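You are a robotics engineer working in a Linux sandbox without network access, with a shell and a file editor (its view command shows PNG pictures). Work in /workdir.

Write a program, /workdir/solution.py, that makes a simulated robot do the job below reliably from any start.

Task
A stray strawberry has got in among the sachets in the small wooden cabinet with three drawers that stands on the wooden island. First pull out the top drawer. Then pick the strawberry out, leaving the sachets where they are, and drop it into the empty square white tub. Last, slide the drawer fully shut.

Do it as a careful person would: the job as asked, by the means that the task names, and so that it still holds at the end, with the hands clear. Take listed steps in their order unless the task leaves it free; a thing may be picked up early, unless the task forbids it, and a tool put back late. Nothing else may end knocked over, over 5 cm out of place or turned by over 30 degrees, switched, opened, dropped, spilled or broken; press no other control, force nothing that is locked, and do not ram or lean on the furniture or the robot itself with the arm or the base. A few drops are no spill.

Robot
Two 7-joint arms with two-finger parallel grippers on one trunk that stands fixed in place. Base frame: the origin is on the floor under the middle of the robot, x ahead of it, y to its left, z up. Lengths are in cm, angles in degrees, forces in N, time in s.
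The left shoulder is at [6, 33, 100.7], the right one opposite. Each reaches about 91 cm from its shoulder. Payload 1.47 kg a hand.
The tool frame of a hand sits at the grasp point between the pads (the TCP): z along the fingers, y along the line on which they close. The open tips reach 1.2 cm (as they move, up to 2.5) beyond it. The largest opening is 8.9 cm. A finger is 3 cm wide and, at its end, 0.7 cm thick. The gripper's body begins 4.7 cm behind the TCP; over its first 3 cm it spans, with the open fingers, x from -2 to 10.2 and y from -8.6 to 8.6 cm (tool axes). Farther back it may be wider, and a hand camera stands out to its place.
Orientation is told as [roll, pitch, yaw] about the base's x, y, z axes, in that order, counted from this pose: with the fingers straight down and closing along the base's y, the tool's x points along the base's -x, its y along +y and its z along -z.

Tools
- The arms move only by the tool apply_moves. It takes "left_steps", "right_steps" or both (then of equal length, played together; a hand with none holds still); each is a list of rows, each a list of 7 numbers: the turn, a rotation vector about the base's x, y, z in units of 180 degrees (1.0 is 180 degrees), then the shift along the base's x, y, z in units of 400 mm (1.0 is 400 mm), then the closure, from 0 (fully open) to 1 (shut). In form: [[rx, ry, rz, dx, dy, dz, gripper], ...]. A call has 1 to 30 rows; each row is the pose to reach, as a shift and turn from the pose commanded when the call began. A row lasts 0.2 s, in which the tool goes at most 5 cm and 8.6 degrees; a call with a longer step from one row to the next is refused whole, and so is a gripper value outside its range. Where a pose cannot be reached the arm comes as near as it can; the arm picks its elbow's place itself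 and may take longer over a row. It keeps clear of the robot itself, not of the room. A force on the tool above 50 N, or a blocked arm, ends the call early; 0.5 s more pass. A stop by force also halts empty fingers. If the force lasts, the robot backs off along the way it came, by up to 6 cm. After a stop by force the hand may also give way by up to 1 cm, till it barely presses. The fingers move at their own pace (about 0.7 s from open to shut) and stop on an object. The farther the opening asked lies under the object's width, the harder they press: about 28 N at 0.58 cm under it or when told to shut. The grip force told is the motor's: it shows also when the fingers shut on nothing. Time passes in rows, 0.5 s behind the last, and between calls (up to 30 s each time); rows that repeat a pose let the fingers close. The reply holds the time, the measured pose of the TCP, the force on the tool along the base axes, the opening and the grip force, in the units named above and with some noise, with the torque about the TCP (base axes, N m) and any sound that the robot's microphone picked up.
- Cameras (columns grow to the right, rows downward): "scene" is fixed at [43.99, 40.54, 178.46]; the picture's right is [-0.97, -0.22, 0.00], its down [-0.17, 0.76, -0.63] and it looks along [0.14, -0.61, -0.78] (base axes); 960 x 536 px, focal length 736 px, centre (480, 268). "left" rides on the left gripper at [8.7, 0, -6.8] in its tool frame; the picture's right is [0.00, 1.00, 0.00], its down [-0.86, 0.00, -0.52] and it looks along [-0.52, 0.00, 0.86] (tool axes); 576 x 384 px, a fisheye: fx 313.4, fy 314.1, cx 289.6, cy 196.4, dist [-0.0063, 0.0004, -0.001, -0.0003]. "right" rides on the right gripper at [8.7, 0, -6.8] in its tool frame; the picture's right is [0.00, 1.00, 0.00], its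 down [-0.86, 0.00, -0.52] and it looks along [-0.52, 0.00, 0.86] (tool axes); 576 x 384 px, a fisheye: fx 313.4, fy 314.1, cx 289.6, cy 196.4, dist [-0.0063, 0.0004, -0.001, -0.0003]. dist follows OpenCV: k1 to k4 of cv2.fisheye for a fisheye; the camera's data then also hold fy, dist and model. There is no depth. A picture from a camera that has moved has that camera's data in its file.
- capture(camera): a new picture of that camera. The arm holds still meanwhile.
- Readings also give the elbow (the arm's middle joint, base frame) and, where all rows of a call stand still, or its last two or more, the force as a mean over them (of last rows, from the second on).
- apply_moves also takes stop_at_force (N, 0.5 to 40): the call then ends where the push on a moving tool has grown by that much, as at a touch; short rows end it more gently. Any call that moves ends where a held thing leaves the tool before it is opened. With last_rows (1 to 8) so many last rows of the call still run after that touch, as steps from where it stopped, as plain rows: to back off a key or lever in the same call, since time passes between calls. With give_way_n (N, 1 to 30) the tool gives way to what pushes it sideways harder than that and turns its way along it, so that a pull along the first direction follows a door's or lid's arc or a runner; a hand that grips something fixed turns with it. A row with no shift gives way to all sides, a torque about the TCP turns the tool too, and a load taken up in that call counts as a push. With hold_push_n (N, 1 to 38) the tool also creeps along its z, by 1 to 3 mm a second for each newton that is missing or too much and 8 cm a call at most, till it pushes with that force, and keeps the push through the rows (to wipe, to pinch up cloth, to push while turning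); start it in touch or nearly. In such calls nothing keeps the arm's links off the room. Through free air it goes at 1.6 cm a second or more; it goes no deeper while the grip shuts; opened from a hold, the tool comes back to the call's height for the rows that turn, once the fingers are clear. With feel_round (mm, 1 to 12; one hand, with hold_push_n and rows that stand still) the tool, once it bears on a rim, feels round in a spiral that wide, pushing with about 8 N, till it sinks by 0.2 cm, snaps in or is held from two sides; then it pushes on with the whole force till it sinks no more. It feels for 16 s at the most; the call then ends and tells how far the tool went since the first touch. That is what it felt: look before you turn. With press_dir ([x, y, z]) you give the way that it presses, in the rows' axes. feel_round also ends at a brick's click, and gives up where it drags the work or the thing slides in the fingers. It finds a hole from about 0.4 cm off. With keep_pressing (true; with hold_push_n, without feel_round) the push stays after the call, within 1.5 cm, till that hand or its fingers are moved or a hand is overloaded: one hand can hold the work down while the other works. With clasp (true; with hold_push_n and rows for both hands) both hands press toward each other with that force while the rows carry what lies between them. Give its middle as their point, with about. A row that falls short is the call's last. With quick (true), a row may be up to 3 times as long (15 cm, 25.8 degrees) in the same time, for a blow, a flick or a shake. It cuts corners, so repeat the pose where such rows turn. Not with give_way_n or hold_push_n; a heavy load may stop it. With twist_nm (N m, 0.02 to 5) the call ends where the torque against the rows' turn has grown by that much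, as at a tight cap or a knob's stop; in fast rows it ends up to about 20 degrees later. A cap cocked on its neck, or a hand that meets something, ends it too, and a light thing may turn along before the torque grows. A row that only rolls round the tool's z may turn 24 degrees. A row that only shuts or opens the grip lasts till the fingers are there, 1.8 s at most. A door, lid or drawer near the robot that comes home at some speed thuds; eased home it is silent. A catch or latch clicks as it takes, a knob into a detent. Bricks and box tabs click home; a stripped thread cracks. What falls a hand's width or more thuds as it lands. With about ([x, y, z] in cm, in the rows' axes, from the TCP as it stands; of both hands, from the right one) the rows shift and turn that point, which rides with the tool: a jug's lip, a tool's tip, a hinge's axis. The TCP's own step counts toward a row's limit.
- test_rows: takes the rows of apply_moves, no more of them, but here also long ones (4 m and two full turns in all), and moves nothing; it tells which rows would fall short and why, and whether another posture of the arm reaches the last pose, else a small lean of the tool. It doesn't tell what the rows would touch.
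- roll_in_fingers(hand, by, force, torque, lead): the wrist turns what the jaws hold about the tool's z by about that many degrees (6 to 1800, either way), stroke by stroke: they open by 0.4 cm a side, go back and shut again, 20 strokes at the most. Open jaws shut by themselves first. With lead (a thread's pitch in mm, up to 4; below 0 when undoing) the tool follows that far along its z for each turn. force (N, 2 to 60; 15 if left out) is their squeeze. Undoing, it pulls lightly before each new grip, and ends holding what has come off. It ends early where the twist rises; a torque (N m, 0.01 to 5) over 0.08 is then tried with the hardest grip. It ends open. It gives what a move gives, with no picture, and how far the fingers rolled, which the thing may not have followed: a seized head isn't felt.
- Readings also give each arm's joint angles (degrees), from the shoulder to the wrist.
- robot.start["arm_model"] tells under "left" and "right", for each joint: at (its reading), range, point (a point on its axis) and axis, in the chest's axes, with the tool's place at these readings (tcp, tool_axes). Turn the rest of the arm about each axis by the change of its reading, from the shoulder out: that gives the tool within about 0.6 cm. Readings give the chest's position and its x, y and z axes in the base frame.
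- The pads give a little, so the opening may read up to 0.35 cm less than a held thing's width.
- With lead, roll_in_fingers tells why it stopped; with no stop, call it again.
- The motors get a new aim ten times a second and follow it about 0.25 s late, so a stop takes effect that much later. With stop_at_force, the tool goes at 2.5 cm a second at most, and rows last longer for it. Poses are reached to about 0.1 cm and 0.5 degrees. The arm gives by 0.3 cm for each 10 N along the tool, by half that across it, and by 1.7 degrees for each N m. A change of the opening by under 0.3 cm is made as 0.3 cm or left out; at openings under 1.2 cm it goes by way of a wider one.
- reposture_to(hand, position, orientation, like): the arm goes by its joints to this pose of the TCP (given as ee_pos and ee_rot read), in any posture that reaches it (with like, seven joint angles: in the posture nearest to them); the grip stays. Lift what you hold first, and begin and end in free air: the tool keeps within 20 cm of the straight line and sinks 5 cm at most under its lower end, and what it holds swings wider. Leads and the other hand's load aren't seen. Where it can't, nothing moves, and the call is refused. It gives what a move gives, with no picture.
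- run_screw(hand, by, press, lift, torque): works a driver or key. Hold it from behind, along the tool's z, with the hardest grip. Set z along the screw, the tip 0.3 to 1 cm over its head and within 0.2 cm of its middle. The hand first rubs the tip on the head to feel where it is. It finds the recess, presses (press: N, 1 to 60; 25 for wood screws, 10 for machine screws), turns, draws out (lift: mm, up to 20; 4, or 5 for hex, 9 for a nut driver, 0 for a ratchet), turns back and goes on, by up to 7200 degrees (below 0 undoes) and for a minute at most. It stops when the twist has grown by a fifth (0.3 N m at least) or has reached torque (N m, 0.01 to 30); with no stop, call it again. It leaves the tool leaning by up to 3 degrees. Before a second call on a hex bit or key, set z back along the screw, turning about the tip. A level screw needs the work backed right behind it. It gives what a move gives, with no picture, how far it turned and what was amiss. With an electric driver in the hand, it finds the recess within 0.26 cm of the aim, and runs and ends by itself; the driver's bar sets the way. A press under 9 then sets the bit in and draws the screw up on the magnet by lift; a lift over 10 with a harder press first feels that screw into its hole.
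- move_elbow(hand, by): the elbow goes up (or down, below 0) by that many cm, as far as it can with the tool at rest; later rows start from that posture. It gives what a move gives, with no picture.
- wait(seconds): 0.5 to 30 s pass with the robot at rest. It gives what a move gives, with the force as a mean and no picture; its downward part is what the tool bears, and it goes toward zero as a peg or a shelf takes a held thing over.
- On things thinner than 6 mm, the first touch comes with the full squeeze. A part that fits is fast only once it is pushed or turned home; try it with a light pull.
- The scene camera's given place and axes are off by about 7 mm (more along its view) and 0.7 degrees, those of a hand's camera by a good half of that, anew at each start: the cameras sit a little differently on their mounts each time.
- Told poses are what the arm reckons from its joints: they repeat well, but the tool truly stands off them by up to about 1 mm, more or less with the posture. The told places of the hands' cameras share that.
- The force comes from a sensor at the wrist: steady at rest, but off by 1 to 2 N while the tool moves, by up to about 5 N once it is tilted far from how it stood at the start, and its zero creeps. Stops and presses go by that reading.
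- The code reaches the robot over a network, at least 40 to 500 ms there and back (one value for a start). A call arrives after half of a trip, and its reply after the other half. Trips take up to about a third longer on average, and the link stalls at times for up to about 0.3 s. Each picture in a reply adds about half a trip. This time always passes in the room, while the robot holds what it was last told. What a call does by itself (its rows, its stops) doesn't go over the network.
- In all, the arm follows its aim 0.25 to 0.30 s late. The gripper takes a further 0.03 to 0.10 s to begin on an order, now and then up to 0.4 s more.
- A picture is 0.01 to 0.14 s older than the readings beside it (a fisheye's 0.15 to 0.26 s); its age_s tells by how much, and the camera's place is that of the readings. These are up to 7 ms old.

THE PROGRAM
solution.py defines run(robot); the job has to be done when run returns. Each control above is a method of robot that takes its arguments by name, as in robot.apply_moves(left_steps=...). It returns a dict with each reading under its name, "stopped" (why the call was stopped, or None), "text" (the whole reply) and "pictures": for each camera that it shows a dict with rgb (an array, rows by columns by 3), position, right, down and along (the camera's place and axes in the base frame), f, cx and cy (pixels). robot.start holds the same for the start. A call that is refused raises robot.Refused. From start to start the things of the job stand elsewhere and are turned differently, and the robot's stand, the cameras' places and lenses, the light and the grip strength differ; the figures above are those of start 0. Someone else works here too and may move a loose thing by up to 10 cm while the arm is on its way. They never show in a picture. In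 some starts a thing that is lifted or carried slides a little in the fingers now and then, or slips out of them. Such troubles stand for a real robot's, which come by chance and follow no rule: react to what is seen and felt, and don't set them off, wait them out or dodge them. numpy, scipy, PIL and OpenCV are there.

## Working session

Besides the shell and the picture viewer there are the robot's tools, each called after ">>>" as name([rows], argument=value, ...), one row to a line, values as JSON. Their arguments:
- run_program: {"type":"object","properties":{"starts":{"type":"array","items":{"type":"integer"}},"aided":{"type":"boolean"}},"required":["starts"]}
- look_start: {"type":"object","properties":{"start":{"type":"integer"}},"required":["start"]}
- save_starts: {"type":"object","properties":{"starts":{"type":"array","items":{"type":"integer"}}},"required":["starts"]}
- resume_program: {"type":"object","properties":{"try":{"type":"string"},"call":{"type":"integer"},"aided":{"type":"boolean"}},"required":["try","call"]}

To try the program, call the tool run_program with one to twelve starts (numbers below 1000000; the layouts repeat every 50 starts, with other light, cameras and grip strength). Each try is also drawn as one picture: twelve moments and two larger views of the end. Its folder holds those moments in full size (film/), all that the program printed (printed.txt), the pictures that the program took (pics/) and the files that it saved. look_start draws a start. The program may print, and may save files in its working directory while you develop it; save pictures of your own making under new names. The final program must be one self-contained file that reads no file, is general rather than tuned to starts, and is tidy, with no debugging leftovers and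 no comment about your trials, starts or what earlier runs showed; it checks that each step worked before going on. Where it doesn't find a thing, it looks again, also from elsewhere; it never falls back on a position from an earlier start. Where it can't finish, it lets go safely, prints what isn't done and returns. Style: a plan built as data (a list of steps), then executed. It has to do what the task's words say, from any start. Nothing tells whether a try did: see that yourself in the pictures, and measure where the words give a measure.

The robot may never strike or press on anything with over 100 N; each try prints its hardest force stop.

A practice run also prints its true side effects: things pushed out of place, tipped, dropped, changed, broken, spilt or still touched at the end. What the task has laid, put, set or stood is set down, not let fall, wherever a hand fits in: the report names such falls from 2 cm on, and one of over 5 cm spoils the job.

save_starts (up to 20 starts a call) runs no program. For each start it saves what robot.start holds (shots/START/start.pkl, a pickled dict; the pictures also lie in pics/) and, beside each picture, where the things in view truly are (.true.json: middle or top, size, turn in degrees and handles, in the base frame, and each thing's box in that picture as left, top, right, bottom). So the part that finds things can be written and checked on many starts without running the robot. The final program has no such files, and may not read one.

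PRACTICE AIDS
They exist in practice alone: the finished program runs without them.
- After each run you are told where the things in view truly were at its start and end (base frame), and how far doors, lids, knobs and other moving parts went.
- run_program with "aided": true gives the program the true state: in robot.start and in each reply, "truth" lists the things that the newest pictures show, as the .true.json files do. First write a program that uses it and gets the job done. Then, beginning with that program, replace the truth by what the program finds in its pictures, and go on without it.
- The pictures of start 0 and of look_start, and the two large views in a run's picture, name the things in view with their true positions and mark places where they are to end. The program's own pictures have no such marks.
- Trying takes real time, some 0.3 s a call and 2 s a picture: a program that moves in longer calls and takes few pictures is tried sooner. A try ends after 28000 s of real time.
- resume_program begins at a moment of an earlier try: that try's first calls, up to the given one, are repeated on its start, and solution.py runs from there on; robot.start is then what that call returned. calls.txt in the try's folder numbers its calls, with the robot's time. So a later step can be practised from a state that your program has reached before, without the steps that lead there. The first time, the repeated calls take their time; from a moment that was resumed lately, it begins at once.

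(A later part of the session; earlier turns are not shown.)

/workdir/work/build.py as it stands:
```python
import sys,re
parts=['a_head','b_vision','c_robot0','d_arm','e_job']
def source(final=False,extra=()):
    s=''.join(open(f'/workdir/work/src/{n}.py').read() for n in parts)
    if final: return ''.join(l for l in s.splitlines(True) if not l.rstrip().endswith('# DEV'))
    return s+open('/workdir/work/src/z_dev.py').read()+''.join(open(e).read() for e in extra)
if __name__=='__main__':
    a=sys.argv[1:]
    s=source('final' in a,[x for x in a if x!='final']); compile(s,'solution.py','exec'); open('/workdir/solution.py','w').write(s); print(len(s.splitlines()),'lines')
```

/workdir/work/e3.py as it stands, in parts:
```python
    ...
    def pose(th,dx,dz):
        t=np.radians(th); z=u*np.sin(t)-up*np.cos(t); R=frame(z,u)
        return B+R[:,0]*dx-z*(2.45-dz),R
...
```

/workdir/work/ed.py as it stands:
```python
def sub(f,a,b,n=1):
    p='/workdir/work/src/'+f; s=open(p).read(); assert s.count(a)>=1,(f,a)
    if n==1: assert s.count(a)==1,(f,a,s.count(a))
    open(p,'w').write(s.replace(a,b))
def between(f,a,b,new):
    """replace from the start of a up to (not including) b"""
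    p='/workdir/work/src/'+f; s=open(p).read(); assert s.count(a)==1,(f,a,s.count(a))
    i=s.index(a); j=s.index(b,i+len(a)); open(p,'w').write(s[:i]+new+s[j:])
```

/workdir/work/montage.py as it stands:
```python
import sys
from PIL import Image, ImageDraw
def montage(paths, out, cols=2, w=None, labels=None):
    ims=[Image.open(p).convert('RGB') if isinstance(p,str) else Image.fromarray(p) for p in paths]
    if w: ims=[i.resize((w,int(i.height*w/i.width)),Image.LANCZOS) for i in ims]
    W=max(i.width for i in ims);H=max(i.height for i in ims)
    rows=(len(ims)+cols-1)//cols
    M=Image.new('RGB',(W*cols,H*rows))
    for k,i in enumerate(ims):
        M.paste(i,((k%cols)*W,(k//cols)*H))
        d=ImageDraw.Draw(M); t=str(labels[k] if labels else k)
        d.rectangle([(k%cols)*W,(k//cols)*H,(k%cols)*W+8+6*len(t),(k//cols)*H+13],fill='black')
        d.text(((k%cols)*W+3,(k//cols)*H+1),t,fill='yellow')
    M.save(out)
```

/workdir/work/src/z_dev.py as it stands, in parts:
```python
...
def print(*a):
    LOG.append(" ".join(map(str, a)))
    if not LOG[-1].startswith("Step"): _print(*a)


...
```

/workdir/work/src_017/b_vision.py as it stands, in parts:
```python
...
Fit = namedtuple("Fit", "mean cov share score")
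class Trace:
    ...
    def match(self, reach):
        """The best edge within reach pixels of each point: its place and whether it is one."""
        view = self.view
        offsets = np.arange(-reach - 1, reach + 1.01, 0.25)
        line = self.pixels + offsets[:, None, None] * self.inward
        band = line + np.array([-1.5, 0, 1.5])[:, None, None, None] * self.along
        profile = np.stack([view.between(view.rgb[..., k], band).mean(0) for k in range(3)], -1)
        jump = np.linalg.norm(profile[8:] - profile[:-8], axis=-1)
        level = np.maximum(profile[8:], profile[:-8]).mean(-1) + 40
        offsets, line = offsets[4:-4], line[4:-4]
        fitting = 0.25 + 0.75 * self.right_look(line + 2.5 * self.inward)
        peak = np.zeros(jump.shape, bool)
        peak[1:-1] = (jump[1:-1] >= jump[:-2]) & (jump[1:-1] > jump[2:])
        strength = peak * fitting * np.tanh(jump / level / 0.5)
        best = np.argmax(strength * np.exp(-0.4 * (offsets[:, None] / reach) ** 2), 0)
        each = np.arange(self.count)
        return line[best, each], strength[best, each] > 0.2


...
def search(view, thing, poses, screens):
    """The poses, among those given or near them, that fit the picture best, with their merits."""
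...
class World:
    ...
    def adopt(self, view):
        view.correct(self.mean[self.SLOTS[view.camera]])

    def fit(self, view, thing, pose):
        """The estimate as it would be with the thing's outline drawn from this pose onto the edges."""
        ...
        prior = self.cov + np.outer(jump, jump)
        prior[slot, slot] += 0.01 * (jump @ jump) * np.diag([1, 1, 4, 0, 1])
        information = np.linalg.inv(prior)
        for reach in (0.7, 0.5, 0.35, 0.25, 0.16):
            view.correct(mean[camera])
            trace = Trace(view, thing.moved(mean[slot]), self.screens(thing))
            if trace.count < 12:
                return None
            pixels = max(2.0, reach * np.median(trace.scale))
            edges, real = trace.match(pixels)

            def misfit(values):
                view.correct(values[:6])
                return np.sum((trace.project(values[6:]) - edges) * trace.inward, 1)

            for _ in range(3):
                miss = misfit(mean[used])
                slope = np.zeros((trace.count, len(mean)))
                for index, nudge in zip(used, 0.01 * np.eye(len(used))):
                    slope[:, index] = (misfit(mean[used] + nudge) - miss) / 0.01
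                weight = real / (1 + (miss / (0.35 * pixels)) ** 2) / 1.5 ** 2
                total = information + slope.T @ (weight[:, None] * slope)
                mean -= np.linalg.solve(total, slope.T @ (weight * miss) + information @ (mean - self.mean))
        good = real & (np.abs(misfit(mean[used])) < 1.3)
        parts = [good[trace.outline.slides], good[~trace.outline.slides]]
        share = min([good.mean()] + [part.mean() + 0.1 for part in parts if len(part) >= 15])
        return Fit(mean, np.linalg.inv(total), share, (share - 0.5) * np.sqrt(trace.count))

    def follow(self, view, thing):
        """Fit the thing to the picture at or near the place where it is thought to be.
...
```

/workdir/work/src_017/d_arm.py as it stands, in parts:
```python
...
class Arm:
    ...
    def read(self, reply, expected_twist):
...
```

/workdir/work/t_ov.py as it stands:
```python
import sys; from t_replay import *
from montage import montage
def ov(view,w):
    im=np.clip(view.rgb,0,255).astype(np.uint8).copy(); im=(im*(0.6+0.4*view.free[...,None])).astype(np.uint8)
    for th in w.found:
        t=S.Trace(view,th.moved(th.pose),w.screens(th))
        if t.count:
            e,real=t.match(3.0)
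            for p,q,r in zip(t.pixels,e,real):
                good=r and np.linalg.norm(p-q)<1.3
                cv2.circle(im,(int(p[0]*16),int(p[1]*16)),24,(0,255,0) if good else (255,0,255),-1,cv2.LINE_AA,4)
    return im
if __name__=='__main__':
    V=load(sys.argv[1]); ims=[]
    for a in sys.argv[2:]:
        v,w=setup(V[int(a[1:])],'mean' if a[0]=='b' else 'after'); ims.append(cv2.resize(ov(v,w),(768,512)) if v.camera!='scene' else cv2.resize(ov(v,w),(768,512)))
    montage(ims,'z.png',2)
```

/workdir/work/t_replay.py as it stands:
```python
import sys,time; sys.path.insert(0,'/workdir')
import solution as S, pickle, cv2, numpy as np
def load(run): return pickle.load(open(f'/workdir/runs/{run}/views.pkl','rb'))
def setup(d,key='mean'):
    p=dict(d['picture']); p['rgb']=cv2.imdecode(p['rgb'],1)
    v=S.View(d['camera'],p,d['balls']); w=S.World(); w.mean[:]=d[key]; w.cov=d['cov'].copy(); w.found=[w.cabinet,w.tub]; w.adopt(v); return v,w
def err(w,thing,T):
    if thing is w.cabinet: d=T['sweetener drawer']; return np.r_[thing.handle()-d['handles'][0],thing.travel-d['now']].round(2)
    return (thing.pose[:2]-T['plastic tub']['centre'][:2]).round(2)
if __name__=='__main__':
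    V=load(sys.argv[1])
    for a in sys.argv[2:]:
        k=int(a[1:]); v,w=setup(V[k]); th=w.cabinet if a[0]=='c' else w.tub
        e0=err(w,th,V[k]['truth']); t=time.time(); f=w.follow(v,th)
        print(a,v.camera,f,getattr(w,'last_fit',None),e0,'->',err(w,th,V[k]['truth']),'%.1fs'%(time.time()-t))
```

View /workdir/work/z.png

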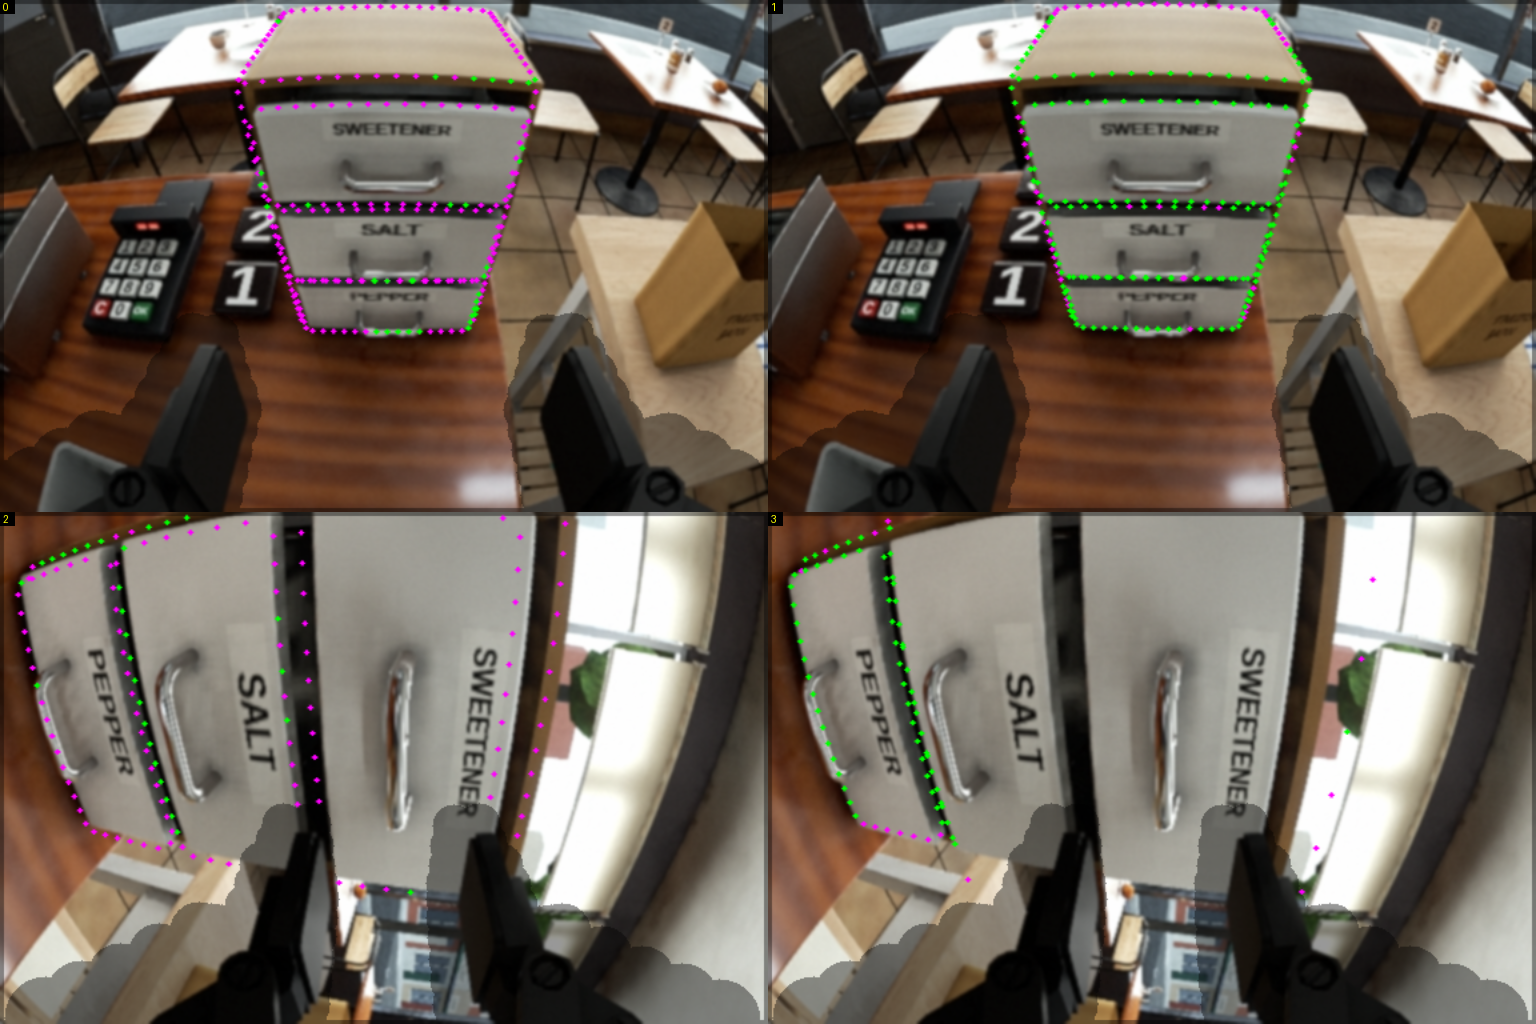

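```bash
cd /workdir/work; cat > t_all.py <<'E'
import sys,glob,re,os,time; from t_replay import *
from multiprocessing import Pool
np.set_printoptions(suppress=True,linewidth=200)
def one(d):
    run=os.path.basename(d); out=[]
    if not os.path.exists(d+'/views.pkl'): return out
    V=load(run); L=open(d+'/log.txt' if os.path.exists(d+'/log.txt') else d+'/printed.txt').read().splitlines()
    seen=set()
    for l in L:
        m=re.search(r'see #(\d+) (\w+) (\w+) (\S*)',l)
        if not m or 'found' in l or 'find' in l: continue
        k=int(m.group(1)); name=m.group(3)
        if (k,name) in seen or not V[k]['truth']: continue
        seen.add((k,name))
        v,w=setup(V[k]); th=w.cabinet if name=='cabinet' else w.tub
        try: e0=err(w,th,V[k]['truth'])
        except KeyError: continue
        w.last_fit=None; t=time.time(); f=w.follow(v,th); t=time.time()-t
        out.append((run,k,v.camera,name,f,w.last_fit,e0,err(w,th,V[k]['truth']),t))
    return out
if __name__=='__main__':
    D=sorted(sum((glob.glob(f'/workdir/runs/{a}*') for a in sys.argv[1:]),[]))
    with Pool(2) as p: R=sum(p.map(one,D),[])
    for r in R:
        if r[4] is not True or np.abs(r[7]).max()>0.45 or r[5][0]<0.75: print(*r[:8])
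    for name in ('cabinet','tub'):
        A=[r for r in R if r[3]==name and r[4]]
        E=np.array([r[7] for r in A]); print(name,len(A),'of',sum(r[3]==name for r in R),'median',np.median(np.abs(E),0).round(3),'p90',np.percentile(np.abs(E),90,0).round(2),'share',np.percentile([r[5][0] for r in A],[10,50]).round(2),'t %.2f'%np.mean([r[8] for r in A]))
E
time python3 t_all.py 017 016
python3 - <<'E'
import sys; sys.path.insert(0,'/workdir/work')
from t_replay import *
np.set_printoptions(suppress=True,linewidth=200)
V=load('017_start21')
for k in (3,4): print(V[k]['mean'][12:23].round(2), np.sqrt(np.diag(V[k]['cov']))[12:23].round(2))
E
```

```text
016_start2 10 right tub True [0.72, 1.2, 0.72, 1.2] [-0.01  0.1 ] [-0.02  0.06]
016_start5 3 left cabinet True [0.57, 1.0, 0.78, 4.0] [ 0.07 -1.05 -0.02 -0.08] [ 0.07 -0.04 -0.01 -0.11]
016_start5 4 left cabinet True [0.72, 2.6, 0.86, 4.1] [ 0.52 -0.71 -0.01 -0.07] [-0.12 -0.19 -0.04 -0.08]
016_start5 5 left cabinet True [0.39, -1.2, 0.77, 3.1] [ 0.65 -0.35  0.15  9.59] [ 0.25 -0.39  0.19 -0.03]
016_start5 7 left cabinet True [0.1, -3.3, 0.84, 3.8] [-9.28 -1.6   0.15  9.59] [ 0.22  0.28  0.16 -0.11]
016_start5 8 left cabinet True [0.27, -2.2, 0.82, 3.6] [-9.28 -1.6   0.15  9.59] [ 0.04  0.11  0.15 -0.12]
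016_start5 9 left cabinet True [0.4, -0.4, 0.95, 2.0] [-9.28 -1.6   0.15  9.59] [-7.56 -0.87  0.15  7.94]
016_start5 10 left cabinet True [0.98, 3.3] [-9.28 -1.6   0.15  9.59] [-9.57 -1.14  0.17  9.6 ]
016_start5 11 left cabinet True [0.65, 1.3, 0.86, 3.1] [-9.57 -1.13  0.17  9.6 ] [-8.75 -0.74  0.17  9.11]
016_start5 12 left cabinet True [0.6, 0.9, 0.76, 2.4] [-9.26 -1.1   0.14  9.6 ] [-8.67 -0.84  0.14  9.02]
016_start5 14 left cabinet True [0.82, 1.7, 0.82, 1.7] [-9.33 -1.09  0.14  9.59] [-9.33 -1.09  0.14  9.59]
016_start5 15 scene cabinet True [0.18, -4.1, 0.84, 4.7] [-9.33 -1.09  0.14  9.59] [-1.01 -0.31  0.14  1.17]
016_start5 16 left cabinet True [0.95, 2.0] [-9.89 -1.24  0.14 10.08] [-9.91 -1.16  0.13 10.08]
016_start5 17 left cabinet True [0.96, 3.2] [-9.91 -1.16  0.13 10.08] [-9.92 -1.09  0.14 10.09]
016_start5 18 left cabinet True [0.1, -3.7, 0.76, 2.9] [-9.92 -1.09  0.14 10.09] [ 0.15  0.14  0.13 -0.15]
016_start5 19 left cabinet True [0.25, -2.4, 0.81, 3.9] [-9.92 -1.09  0.14 10.09] [ 0.13  0.08  0.12 -0.15]
016_start5 20 left cabinet True [0.61, 1.0, 0.87, 3.2] [-9.92 -1.09  0.14 10.09] [-9.68 -0.91  0.14 10.07]
016_start5 21 left cabinet True [0.73, 2.1, 0.73, 2.1] [-9.84 -1.11  0.14 10.12] [-9.84 -1.11  0.14 10.11]
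016_start5 23 left cabinet True [0.76, 1.3, 0.88, 1.9] [-9.83 -1.1   0.13 10.13] [-8.78 -1.48  0.12  9.31]
016_start5 24 scene cabinet True [0.42, -1.0, 0.86, 4.9] [-9.81 -1.1   0.12 10.13] [-0.9  -0.24  0.12  1.15]
016_start5 25 scene cabinet True [0.44, -0.8, 0.84, 4.6] [-9.83 -1.11  0.12 10.14] [-0.9  -0.23  0.12  1.15]
016_start5 26 left cabinet True [0.9, 1.9] [-9.87 -1.18  0.12 10.15] [-9.86 -1.19  0.12 10.15]
016_start5 27 left cabinet True [0.94, 3.0] [-9.87 -1.19  0.12 10.15] [-9.88 -1.14  0.12 10.17]
016_start5 28 left cabinet True [0.12, -3.5, 0.84, 3.8] [-9.88 -1.14  0.12 10.17] [ 0.27  0.18  0.11 -0.13]
016_start5 29 left cabinet True [0.27, -2.3, 0.81, 3.9] [-9.88 -1.14  0.12 10.17] [ 0.25  0.13  0.12 -0.16]
016_start5 30 left cabinet True [0.62, 1.0, 0.86, 3.1] [-9.88 -1.14  0.12 10.17] [-9.35 -0.87  0.12  9.59]
016_start5 31 left cabinet True [0.71, 1.9, 0.71, 1.9] [-9.86 -1.12  0.12 10.15] [-9.85 -1.12  0.12 10.15]
016_start5 32 left cabinet True [0.93, 3.7] [-9.85 -1.12  0.12 10.15] [-9.86 -1.12  0.12 10.14]
016_start5 33 left cabinet True [0.72, 1.1, 0.72, 1.1] [-9.86 -1.12  0.12 10.14] [-9.85 -1.12  0.11 10.15]
016_start5 34 scene cabinet True [0.44, -0.8, 0.84, 4.6] [-9.85 -1.12  0.11 10.15] [-0.88 -0.22  0.11  1.15]
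016_start5 35 scene cabinet True [0.42, -1.0, 0.84, 4.7] [-9.86 -1.12  0.11 10.15] [-0.88 -0.21  0.11  1.14]
016_start5 36 left cabinet True [0.8, 1.3, 0.8, 1.3] [-9.87 -1.16  0.11 10.17] [-9.87 -1.16  0.11 10.17]
016_start5 37 left cabinet True [0.98, 3.3] [-9.87 -1.16  0.11 10.17] [-9.88 -1.13  0.12 10.18]
016_start5 38 left cabinet True [0.12, -3.5, 0.81, 3.5] [-9.88 -1.13  0.12 10.18] [ 0.25  0.15  0.1  -0.16]
016_start5 39 left cabinet True [0.27, -2.3, 0.81, 3.8] [-9.88 -1.13  0.12 10.18] [ 0.3   0.14  0.11 -0.11]
016_start5 40 left cabinet True [0.69, 1.7, 0.85, 3.1] [-9.88 -1.13  0.12 10.18] [-9.35 -1.03  0.12  9.78]
016_start5 41 left cabinet True [0.77, 2.5, 0.77, 2.5] [-9.85 -1.14  0.11 10.2 ] [-9.84 -1.12  0.12 10.18]
016_start5 42 left cabinet True [0.92, 3.5] [-9.84 -1.12  0.12 10.18] [-9.84 -1.11  0.12 10.18]
016_start5 43 left cabinet True [0.76, 1.3, 0.88, 1.9] [-9.84 -1.11  0.12 10.18] [-9.21 -1.26  0.11  9.64]
016_start5 44 scene cabinet True [0.42, -1.0, 0.84, 4.6] [-9.83 -1.12  0.11 10.18] [-0.83 -0.2   0.11  1.13]
016_start5 45 left cabinet True [0.75, 1.1, 0.75, 1.1] [-9.82 -1.16  0.11 10.16] [-9.82 -1.15  0.11 10.16]
016_start5 46 left cabinet True [0.89, 2.6] [-9.82 -1.14  0.11 10.16] [-9.81 -1.16  0.11 10.18]
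016_start5 47 left cabinet True [0.14, -3.3, 0.75, 2.8] [-9.81 -1.16  0.11 10.18] [ 0.32  0.15  0.1  -0.16]
016_start5 48 left cabinet True [0.21, -2.8, 0.7, 2.4] [-9.81 -1.16  0.11 10.18] [ 0.31  0.02  0.11 -0.12]
016_start5 49 left cabinet True [0.81, 2.7, 0.81, 2.7] [-9.81 -1.16  0.11 10.18] [-9.8  -1.15  0.11 10.18]
016_start5 50 left cabinet True [0.75, 2.3, 0.75, 2.3] [-9.8  -1.15  0.11 10.18] [-9.8  -1.16  0.11 10.19]
016_start5 51 left cabinet True [0.9, 3.4] [-9.8  -1.16  0.11 10.19] [-9.81 -1.15  0.11 10.19]
016_start5 52 left cabinet True [0.72, 1.1, 0.72, 1.1] [-9.81 -1.15  0.11 10.19] [-9.8  -1.16  0.1  10.19]
016_start5 53 scene cabinet True [0.42, -1.0, 0.86, 4.9] [-9.8  -1.16  0.1  10.19] [-0.81 -0.18  0.1   1.13]
016_start5 54 left cabinet False [0.6, 0.4, 0.6, 0.4] [-9.8  -1.15  0.1  10.17] [-9.8  -1.15  0.1  10.17]
016_start5 55 left cabinet True [0.91, 2.8] [-9.79 -1.14  0.1  10.17] [-9.79 -1.15  0.11 10.18]
016_start5 56 left cabinet True [0.12, -3.5, 0.84, 3.8] [-9.79 -1.15  0.11 10.18] [ 0.32  0.09  0.1  -0.13]
016_start5 57 left cabinet True [0.31, -1.8, 0.77, 3.3] [-9.79 -1.15  0.11 10.18] [ 0.38  0.11  0.1  -0.1 ]
016_start5 58 left cabinet True [0.86, 3.1, 0.86, 3.1] [-9.79 -1.15  0.11 10.18] [-9.78 -1.16  0.11 10.2 ]
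016_start5 59 left cabinet True [0.77, 2.5, 0.77, 2.5] [-9.78 -1.16  0.11 10.2 ] [-9.78 -1.16  0.11 10.2 ]
016_start5 60 left cabinet True [0.9, 3.4] [-9.78 -1.16  0.11 10.2 ] [-9.78 -1.16  0.11 10.18]
016_start5 61 left cabinet True [0.84, 1.7, 0.84, 1.7] [-9.78 -1.16  0.11 10.18] [-9.79 -1.16  0.11 10.18]
016_start6 3 right cabinet True [0.48, -0.3, 0.83, 5.0] [ 0.56  1.5  -0.02 -0.07] [ 0.2   0.29 -0.01 -0.07]
016_start6 5 right cabinet True [0.63, 1.5, 0.98, 5.7] [ 0.51  1.51 -0.02 -0.08] [ 0.1   0.4  -0.02 -0.03]
016_start6 6 right cabinet True [0.96, 5.3] [ 0.11  1.17 -0.02 -0.02] [ 0.32  0.48 -0.02 -0.02]
016_start6 7 right cabinet True [0.35, -1.4, 0.95, 4.3] [ 0.32  0.47 -0.02 -0.02] [ 0.27 -0.06 -0.03 -0.05]
016_start6 11 right cabinet True [0.82, 2.4, 0.92, 3.2] [ 0.16  0.05 -0.09 -0.05] [ 3.28  0.09 -0.1  -3.11]
016_start6 13 scene tub True [1.0, 3.7] [-0.09  1.04] [-0.09  1.04]
016_start6 14 right tub True [0.56, 0.3, 0.89, 2.0] [-0.09  1.04] [0.   0.23]
016_start6 15 right tub True [0.55, 0.2, 1.0, 2.2] [-0.15  0.93] [-0.02  0.26]
016_start6 16 right tub True [0.56, 0.3, 0.92, 2.2] [-0.15  0.93] [-0.04  0.28]
016_start6 18 right tub True [0.43, -0.3, 1.0, 2.2] [-0.17  0.95] [-0.01  0.24]
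016_start6 19 right tub True [0.37, -0.7, 0.92, 2.2] [-0.17  0.95] [-0.08  0.34]
016_start6 21 right tub True [0.45, -0.2, 1.0, 2.2] [-0.17  0.95] [-0.03  0.24]
016_start6 22 right tub True [0.56, 0.3, 0.89, 2.0] [-0.17  0.95] [-0.    0.27]
016_start6 23 right tub True [0.52, 0.1, 1.0, 2.2] [-0.18  0.94] [-0.02  0.26]
016_start6 24 scene tub True [1.0, 3.4] [-0.18  0.94] [-0.18  0.93]
016_start6 25 right tub True [0.52, 0.1, 0.89, 2.0] [-0.18  0.93] [0.01 0.31]
016_start6 27 right tub True [0.43, -0.3, 1.0, 2.2] [-0.17  0.94] [-0.03  0.23]
016_start6 28 right tub True [0.56, 0.3, 0.89, 2.0] [-0.17  0.94] [0.01 0.29]
016_start6 29 right tub True [0.52, 0.1, 1.0, 2.2] [-0.16  0.94] [-0.01  0.26]
016_start6 30 right tub True [0.56, 0.3, 0.92, 2.2] [-0.16  0.94] [-0.    0.31]
016_start6 31 right tub True [0.52, 0.1, 1.0, 2.2] [-0.16  0.95] [-0.07  0.3 ]
016_start6 32 right tub True [0.52, 0.1, 0.89, 2.0] [-0.16  0.95] [0.01 0.26]
016_start6 34 right tub True [0.52, 0.1, 1.0, 2.2] [-0.17  0.94] [-0.01  0.22]
016_start6 35 scene tub True [1.0, 3.4] [-0.17  0.94] [-0.17  0.94]
016_start6 36 right tub True [0.56, 0.3, 0.89, 2.0] [-0.17  0.94] [0.01 0.29]
016_start6 37 right tub True [0.52, 0.1, 1.0, 2.2] [-0.17  0.94] [0.   0.23]
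016_start6 38 right tub True [0.52, 0.1, 0.89, 2.0] [-0.17  0.94] [-0.    0.27]
016_start6 40 right tub True [0.52, 0.1, 1.0, 2.2] [-0.16  0.94] [-0.01  0.22]
016_start6 41 right tub True [0.37, -0.7, 0.92, 2.2] [-0.16  0.94] [-0.05  0.38]
016_start6 43 right tub True [0.43, -0.3, 1.0, 2.2] [-0.17  0.93] [-0.04  0.26]
016_start6 44 right tub True [0.56, 0.3, 0.89, 2.0] [-0.17  0.93] [-0.    0.26]
016_start6 45 right tub True [0.52, 0.1, 1.0, 2.2] [-0.18  0.93] [-0.02  0.22]
016_start6 46 scene tub True [1.0, 3.4] [-0.18  0.93] [-0.18  0.93]
016_start6 47 right tub True [0.52, 0.1, 0.89, 2.0] [-0.18  0.93] [0.02 0.28]
016_start6 49 right tub True [0.52, 0.1, 1.0, 2.2] [-0.17  0.93] [-0.02  0.22]
016_start6 50 right tub True [0.56, 0.3, 0.89, 2.0] [-0.17  0.93] [0.01 0.26]
016_start6 51 right tub True [0.52, 0.1, 1.0, 2.2] [-0.17  0.92] [0.01 0.21]
016_start6 52 right tub True [0.56, 0.3, 0.89, 2.0] [-0.17  0.92] [0.04 0.28]
016_start6 53 right tub True [0.52, 0.1, 1.0, 2.2] [-0.16  0.92] [-0.01  0.22]
016_start6 54 right tub True [0.56, 0.3, 0.89, 2.0] [-0.16  0.92] [0.06 0.27]
016_start6 55 right tub True [0.52, 0.1, 1.0, 2.2] [-0.14  0.92] [0.01 0.24]
016_start6 56 scene tub True [0.98, 3.2] [-0.14  0.92] [-0.14  0.92]
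016_start6 57 right tub True [0.52, 0.1, 0.89, 2.0] [-0.14  0.92] [0.01 0.26]
016_start6 59 right tub True [0.52, 0.1, 1.0, 2.2] [-0.16  0.93] [0.   0.23]
017_start1 3 right cabinet True [0.41, -1.4, 0.77, 4.1] [-0.42  0.03 -0.01 -0.09] [ 0.29  0.51 -0.01 -0.11]
017_start1 4 right cabinet True [0.72, 2.6, 0.85, 4.1] [ 0.29  0.51 -0.01 -0.11] [-0.14  0.23 -0.08 -0.09]
017_start1 8 right cabinet True [0.7, 2.1, 0.7, 2.1] [-0.16  0.34 -0.14  0.  ] [ 0.06  0.29 -0.14 -0.08]
017_start1 17 right cabinet True [0.7, 2.1, 0.7, 2.1] [ 0.14  0.28 -0.16 -0.13] [ 0.15  0.29 -0.17 -0.12]
017_start11 3 right cabinet True [0.22, -4.3, 0.64, 2.2] [-0.94  0.16 -0.02 -0.09] [ 0.4   0.06 -0.05 -0.09]
017_start11 5 right cabinet True [0.67, 2.0, 0.67, 2.0] [ 0.17 -0.12 -0.06 -0.07] [ 0.26 -0.11 -0.05 -0.09]
017_start11 8 right cabinet False [0.53, 0.1, 0.53, 0.1] [ 0.05  0.01  0.   -0.06] [ 0.05  0.01  0.   -0.06]
017_start11 9 scene tub True [0.84, 1.7, 0.84, 1.7] [-0.73  0.03] [-0.75  0.02]
017_start16 11 right cabinet True [0.5, 0.0, 1.0, 2.3] [ 0.    0.15 -0.03 -0.07] [ 0.13  0.22 -0.04 -0.09]
017_start16 12 scene tub False [0.26, -1.1, 0.26, -1.1] [-0.12  0.05] [-0.12  0.05]
017_start21 4 right cabinet True [0.23, -3.1, 0.79, 2.6] [-0.27 -0.2  -0.01 -0.07] [-6.65  8.09 -0.01 10.86]
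017_start22 8 right cabinet True [0.67, 0.8, 0.67, 0.8] [ 0.19  0.05 -0.1  -0.07] [ 0.26  0.06 -0.12 -0.08]
017_start22 10 right tub True [0.66, 0.8, 0.66, 0.8] [0.06 0.18] [0.07 0.24]
017_start29 5 left cabinet True [0.79, 3.5, 0.79, 3.5] [ 0.41 -0.03 -0.04 -0.01] [ 0.48  0.02 -0.04  0.  ]
017_start3 12 scene tub False [0.61, 0.6, 0.61, 0.6] [-0.   -0.15] [-0.   -0.15]
017_start5 3 left cabinet True [0.57, 1.0, 0.8, 4.4] [ 0.06 -1.05 -0.02 -0.08] [-0.03 -0.12 -0.02 -0.11]
017_start5 7 left cabinet True [0.73, 2.7, 0.73, 2.7] [ 0.02 -0.18  0.04 -0.07] [ 0.02 -0.18  0.03 -0.07]
017_start5 11 left cabinet True [0.65, 0.6, 0.65, 0.6] [ 0.14 -0.25  0.02 -0.1 ] [ 0.19 -0.25  0.   -0.1 ]
017_start5 17 left cabinet True [0.72, 2.6, 0.72, 2.6] [ 0.21 -0.25 -0.01 -0.1 ] [ 0.21 -0.26 -0.01 -0.1 ]
017_start8 11 left cabinet True [0.62, 0.5, 0.91, 1.9] [ 0.12 -0.09 -0.05 -0.08] [-0.91 -0.17 -0.04  0.98]
017_start8 12 scene tub False [0.46, -0.2, 0.46, -0.2] [-0.12 -0.13] [-0.12 -0.13]
017_start9 8 left cabinet True [0.62, 0.5, 0.94, 1.8] [ 0.06 -0.07 -0.   -0.08] [ 0.94  0.09  0.   -0.93]
017_start9 9 scene tub True [0.64, 0.5, 0.64, 0.5] [-0.1  -0.06] [-0.1  -0.05]
cabinet 172 of 174 median [0.2   0.15  0.055 0.09 ] p90 [ 9.8   1.14  0.14 10.15] share [0.4  0.86] t 0.16
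tub 67 of 70 median [0.04 0.23] p90 [0.17 0.33] share [0.52 0.56] t 0.09
[  0.     0.     0.     0.     0.     0.    55.32 -71.19 -49.44  -0.01  -0.06] [0.4  0.4  0.4  0.4  0.4  0.4  0.9  0.81 0.72 0.1  0.06]
[ -0.03   0.04  -0.04  -0.33   0.05  -0.23  55.05 -71.45 -49.86  -0.01  -0.07] [0.36 0.29 0.24 0.17 0.26 0.28 0.39 0.38 0.4  0.1  0.05]
real	0m20.186s
user	0m37.891s
sys	0m0.750s
```

```bash
cd /workdir/work; python3 - <<'E'
from ed import *
f='b_vision.py'
sub(f,'''        """The best edge within reach pixels of each point: its place and whether it is one."""
        view = self.view
        offsets = np.arange(-reach - 1, reach + 1.01, 0.25)''','''        """The best edge within each point's reach in pixels: its place and whether it is one."""
        view = self.view
        offsets = np.arange(-np.max(reach) - 1, np.max(reach) + 1.01, 0.25)''')
sub(f,'''        strength = peak * fitting * np.tanh(jump / level / 0.5)
''','''        strength = peak * fitting * np.tanh(jump / level / 0.5) * (np.abs(offsets[:, None]) <= reach)
''')
sub(f,'''            pixels = max(2.0, reach * np.median(trace.scale))
''','''            pixels = np.clip(reach * trace.scale, 2.0, 25.0)
''')
sub(f,'''        return Fit(mean, np.linalg.inv(total), share, (share - 0.5) * np.sqrt(trace.count))
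''','''        if abs(pose[4] - thing.pose[4]) > 0.7 and min(part.sum() for part in parts) < 15:
            return None
        return Fit(mean, np.linalg.inv(total), share, (share - 0.5) * np.sqrt(trace.count))
''')
E
python3 build.py; sed -i 's/if not os.path.exists(d+.\/views.pkl.): return out/if not os.path.exists(d+"\/views.pkl") or run in ("016_start5","016_start6"): return out/' t_all.py; python3 t_all.py 017 016
```

```text
1485 lines
016_start2 10 right tub True [0.72, 1.2, 0.72, 1.2] [-0.01  0.1 ] [-0.02  0.06]
017_start1 8 right cabinet True [0.7, 2.1, 0.7, 2.1] [-0.16  0.34 -0.14  0.  ] [ 0.07  0.3  -0.14 -0.09]
017_start1 11 right cabinet True [0.74, 1.0, 0.74, 1.0] [ 0.09  0.27 -0.15 -0.12] [ 0.14  0.29 -0.17 -0.13]
017_start1 17 right cabinet True [0.67, 1.8, 0.67, 1.8] [ 0.14  0.28 -0.16 -0.13] [ 0.14  0.3  -0.17 -0.12]
017_start11 3 right cabinet True [0.27, -3.6, 0.64, 2.2] [-0.94  0.16 -0.02 -0.09] [ 0.39  0.06 -0.05 -0.1 ]
017_start11 5 right cabinet True [0.68, 2.1, 0.68, 2.1] [ 0.17 -0.12 -0.06 -0.07] [ 0.24 -0.09 -0.05 -0.07]
017_start11 8 right cabinet False [0.53, 0.1, 0.53, 0.1] [ 0.05  0.01  0.   -0.06] [ 0.05  0.01  0.   -0.06]
017_start11 9 scene tub True [0.84, 1.7, 0.84, 1.7] [-0.73  0.03] [-0.75  0.02]
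017_start16 11 right cabinet False [0.36, -0.6, 0.36, -0.6] [ 0.    0.15 -0.03 -0.07] [ 0.    0.15 -0.03 -0.07]
017_start16 12 scene tub False [0.26, -1.1, 0.26, -1.1] [-0.12  0.05] [-0.12  0.05]
017_start22 8 right cabinet True [0.71, 1.0, 0.71, 1.0] [ 0.19  0.05 -0.1  -0.07] [ 0.26  0.06 -0.12 -0.08]
017_start22 10 right tub True [0.66, 0.8, 0.66, 0.8] [0.06 0.18] [0.06 0.24]
017_start29 5 left cabinet True [0.84, 4.0, 0.84, 4.0] [ 0.41 -0.03 -0.04 -0.01] [ 0.47  0.02 -0.03  0.01]
017_start3 12 scene tub False [0.61, 0.6, 0.61, 0.6] [-0.   -0.15] [-0.   -0.15]
017_start5 3 left cabinet True [0.57, 1.0, 0.8, 4.3] [ 0.06 -1.05 -0.02 -0.08] [ 0.01 -0.07 -0.02 -0.12]
017_start5 7 left cabinet True [0.72, 2.6, 0.72, 2.6] [ 0.02 -0.18  0.04 -0.07] [ 0.03 -0.18  0.03 -0.07]
017_start5 11 left cabinet False [0.59, 0.4, 0.59, 0.4] [ 0.14 -0.25  0.02 -0.1 ] [ 0.14 -0.25  0.02 -0.1 ]
017_start5 17 left cabinet True [0.71, 2.5, 0.71, 2.5] [ 0.21 -0.25 -0.01 -0.1 ] [ 0.21 -0.26 -0.01 -0.1 ]
017_start5 18 left cabinet False [0.58, 0.9, 0.58, 0.9] [ 0.17 -0.03 -0.01  0.  ] [ 0.17 -0.03 -0.01  0.  ]
017_start8 11 left cabinet True [0.67, 0.8, 0.67, 0.8] [ 0.12 -0.09 -0.05 -0.08] [ 0.18 -0.11 -0.07 -0.08]
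017_start8 12 scene tub False [0.46, -0.2, 0.46, -0.2] [-0.12 -0.13] [-0.12 -0.13]
017_start9 8 left cabinet True [0.62, 0.5, 0.62, 0.5] [ 0.06 -0.07 -0.   -0.08] [ 0.11 -0.07 -0.02 -0.08]
017_start9 9 scene tub True [0.64, 0.5, 0.64, 0.5] [-0.1  -0.06] [-0.1  -0.05]
017_start9 10 left tub True [0.64, 0.8, 0.64, 0.8] [-0.1  -0.05] [-0.07 -0.04]
cabinet 101 of 105 median [0.11 0.11 0.03 0.07] p90 [0.26 0.26 0.12 0.12] share [0.74 0.89] t 0.15
tub 28 of 31 median [0.085 0.055] p90 [0.21 0.26] share [0.7 0.9] t 0.05
```

```bash
cd /workdir/work; cat > t_ov2.py <<'E'
from t_ov import *
ims=[]
for a in sys.argv[1:]:
    run,k=a.split(':'); V=load(run); v,w=setup(V[int(k[1:])]); th=w.cabinet if k[0]=='c' else w.tub
    f=w.fit(v,th,th.pose); r=w.follow(v,th)
    if not r: w.mean[:]=f.mean; w.adopt(v)
    print(a,r,w.last_fit,err(w,th,V[int(k[1:])]['truth']),w.mean[w.SLOTS[v.camera]].round(2))
    ims.append(cv2.resize(ov(v,w),(768,512)))
montage(ims,'z.png',2)
E
python3 t_ov2.py 017_start11:c3 017_start11:c5 017_start5:c18 017_start1:c17 017_start5:c7 017_start16:c11
```

```text
017_start11:c3 True [0.27, -3.6, 0.64, 2.2] [ 0.39  0.06 -0.05 -0.1 ] [ 0.04 -0.19 -0.52 -0.14  0.09  0.08]
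017_start11:c5 True [0.68, 2.1, 0.68, 2.1] [ 0.24 -0.09 -0.05 -0.07] [ 0.29 -0.19 -0.51 -0.17  0.08  0.02]
017_start5:c18 False [0.58, 0.9, 0.58, 0.9] [ 0.21 -0.28 -0.01 -0.13] [ 0.33 -0.21  0.15 -0.33 -0.28 -0.08]
017_start1:c17 True [0.67, 1.8, 0.67, 1.8] [ 0.14  0.3  -0.17 -0.12] [ 0.04  0.15  0.03 -0.14  0.26  0.06]
017_start5:c7 True [0.72, 2.6, 0.72, 2.6] [ 0.03 -0.18  0.03 -0.07] [ 0.3  -0.12  0.04 -0.31 -0.3  -0.06]
017_start16:c11 False [0.36, -0.6, 0.36, -0.6] [-0.17  0.12  0.05 -0.08] [-0.12 -0.35 -0.33 -0.46 -0.04  0.21]
```

View /workdir/work/z.png

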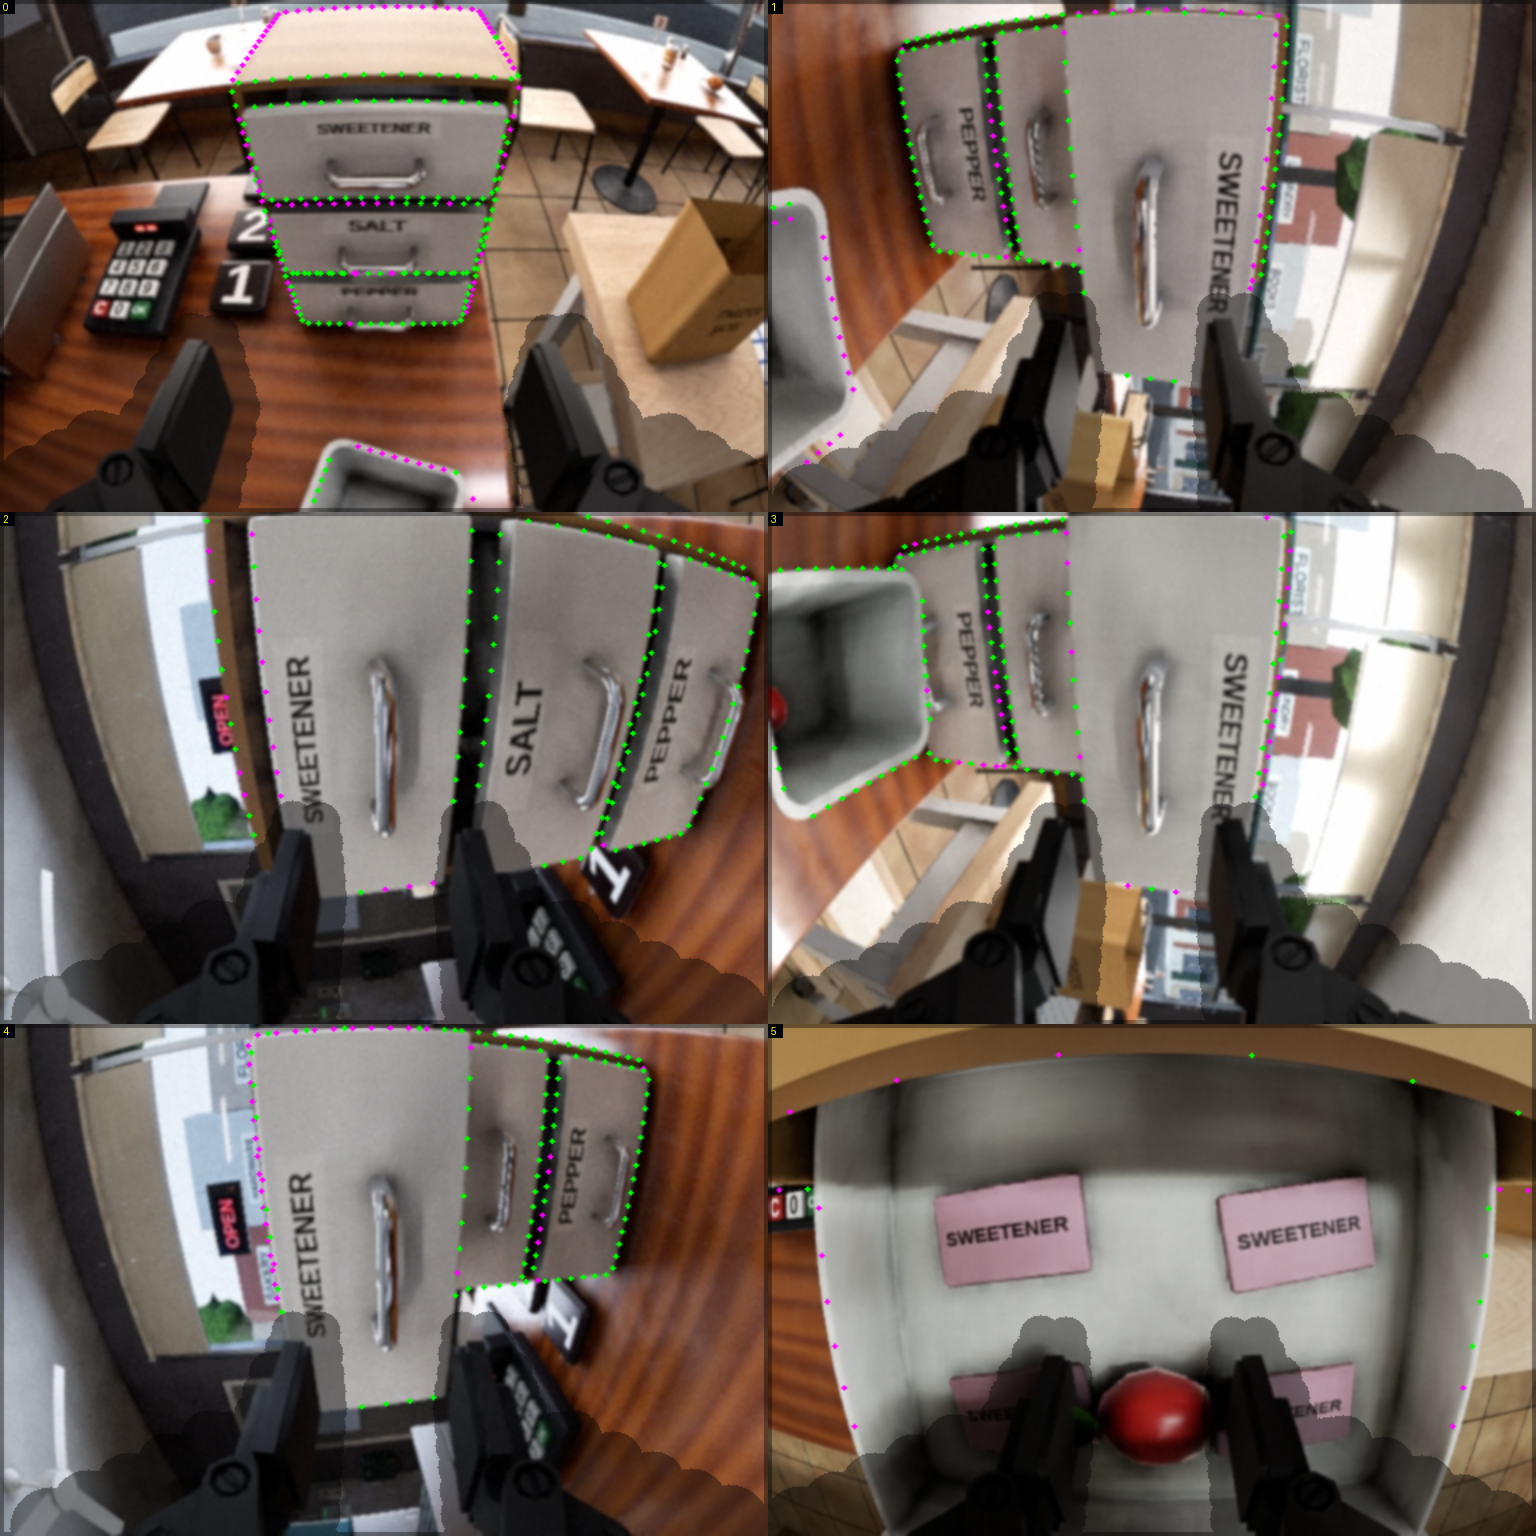

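```bash
cd /workdir/work; python3 - <<'E'
from ed import *
f='b_vision.py'
sub(f,'''            edges, real = trace.match(pixels)
''','''            edges, real = trace.match(pixels)
            noise = np.hypot(1.2, 0.09 * trace.scale)
''')
sub(f,"/ 1.5 ** 2\n","/ noise ** 2\n")
sub(f,"np.abs(misfit(mean[used])) < 1.3)","np.abs(misfit(mean[used])) < noise)")
E
python3 build.py; python3 t_all.py 017 016
```

```text
1486 lines
017_start1 8 right cabinet True [0.69, 2.0, 0.69, 2.0] [-0.16  0.34 -0.14  0.  ] [ 0.06  0.3  -0.14 -0.08]
017_start1 17 right cabinet True [0.73, 2.4, 0.73, 2.4] [ 0.14  0.28 -0.16 -0.13] [ 0.15  0.29 -0.17 -0.12]
017_start11 3 right cabinet True [0.29, -3.2, 0.64, 2.2] [-0.94  0.16 -0.02 -0.09] [ 0.38  0.06 -0.05 -0.09]
017_start11 9 scene tub True [0.84, 1.7, 0.84, 1.7] [-0.73  0.03] [-0.76  0.02]
017_start16 11 right cabinet False [0.61, 0.5, 0.61, 0.5] [ 0.    0.15 -0.03 -0.07] [ 0.    0.15 -0.03 -0.07]
017_start16 12 scene tub False [0.26, -1.1, 0.26, -1.1] [-0.12  0.05] [-0.12  0.05]
017_start22 3 right cabinet True [0.63, 1.9, 0.9, 5.9] [-0.54  0.96 -0.01 -0.08] [ 0.4   0.   -0.02 -0.08]
017_start22 10 right tub True [0.69, 1.0, 0.69, 1.0] [0.06 0.18] [0.07 0.24]
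017_start29 5 left cabinet True [0.87, 4.4, 0.87, 4.4] [ 0.41 -0.03 -0.04 -0.01] [ 0.46  0.02 -0.03  0.01]
017_start3 12 scene tub False [0.61, 0.6, 0.61, 0.6] [-0.   -0.15] [-0.   -0.15]
017_start5 3 left cabinet True [0.57, 1.0, 0.8, 4.4] [ 0.06 -1.05 -0.02 -0.08] [ 0.01 -0.08 -0.02 -0.12]
017_start5 11 left cabinet True [0.71, 0.8, 0.71, 0.8] [ 0.14 -0.25  0.02 -0.1 ] [ 0.16 -0.25  0.02 -0.1 ]
017_start5 17 left cabinet True [0.72, 2.6, 0.72, 2.6] [ 0.21 -0.25 -0.01 -0.1 ] [ 0.21 -0.26 -0.01 -0.1 ]
017_start5 18 left cabinet True [0.66, 1.8, 0.66, 1.8] [ 0.17 -0.03 -0.01  0.  ] [ 0.19 -0.28 -0.01 -0.1 ]
017_start8 12 scene tub False [0.46, -0.2, 0.46, -0.2] [-0.12 -0.13] [-0.12 -0.13]
017_start9 9 scene tub True [0.64, 0.5, 0.64, 0.5] [-0.1  -0.06] [-0.1  -0.05]
cabinet 104 of 105 median [0.105 0.11  0.03  0.07 ] p90 [0.24 0.27 0.11 0.11] share [0.76 0.92] t 0.14
tub 28 of 31 median [0.085 0.055] p90 [0.2  0.26] share [0.78 0.9 ] t 0.06
```

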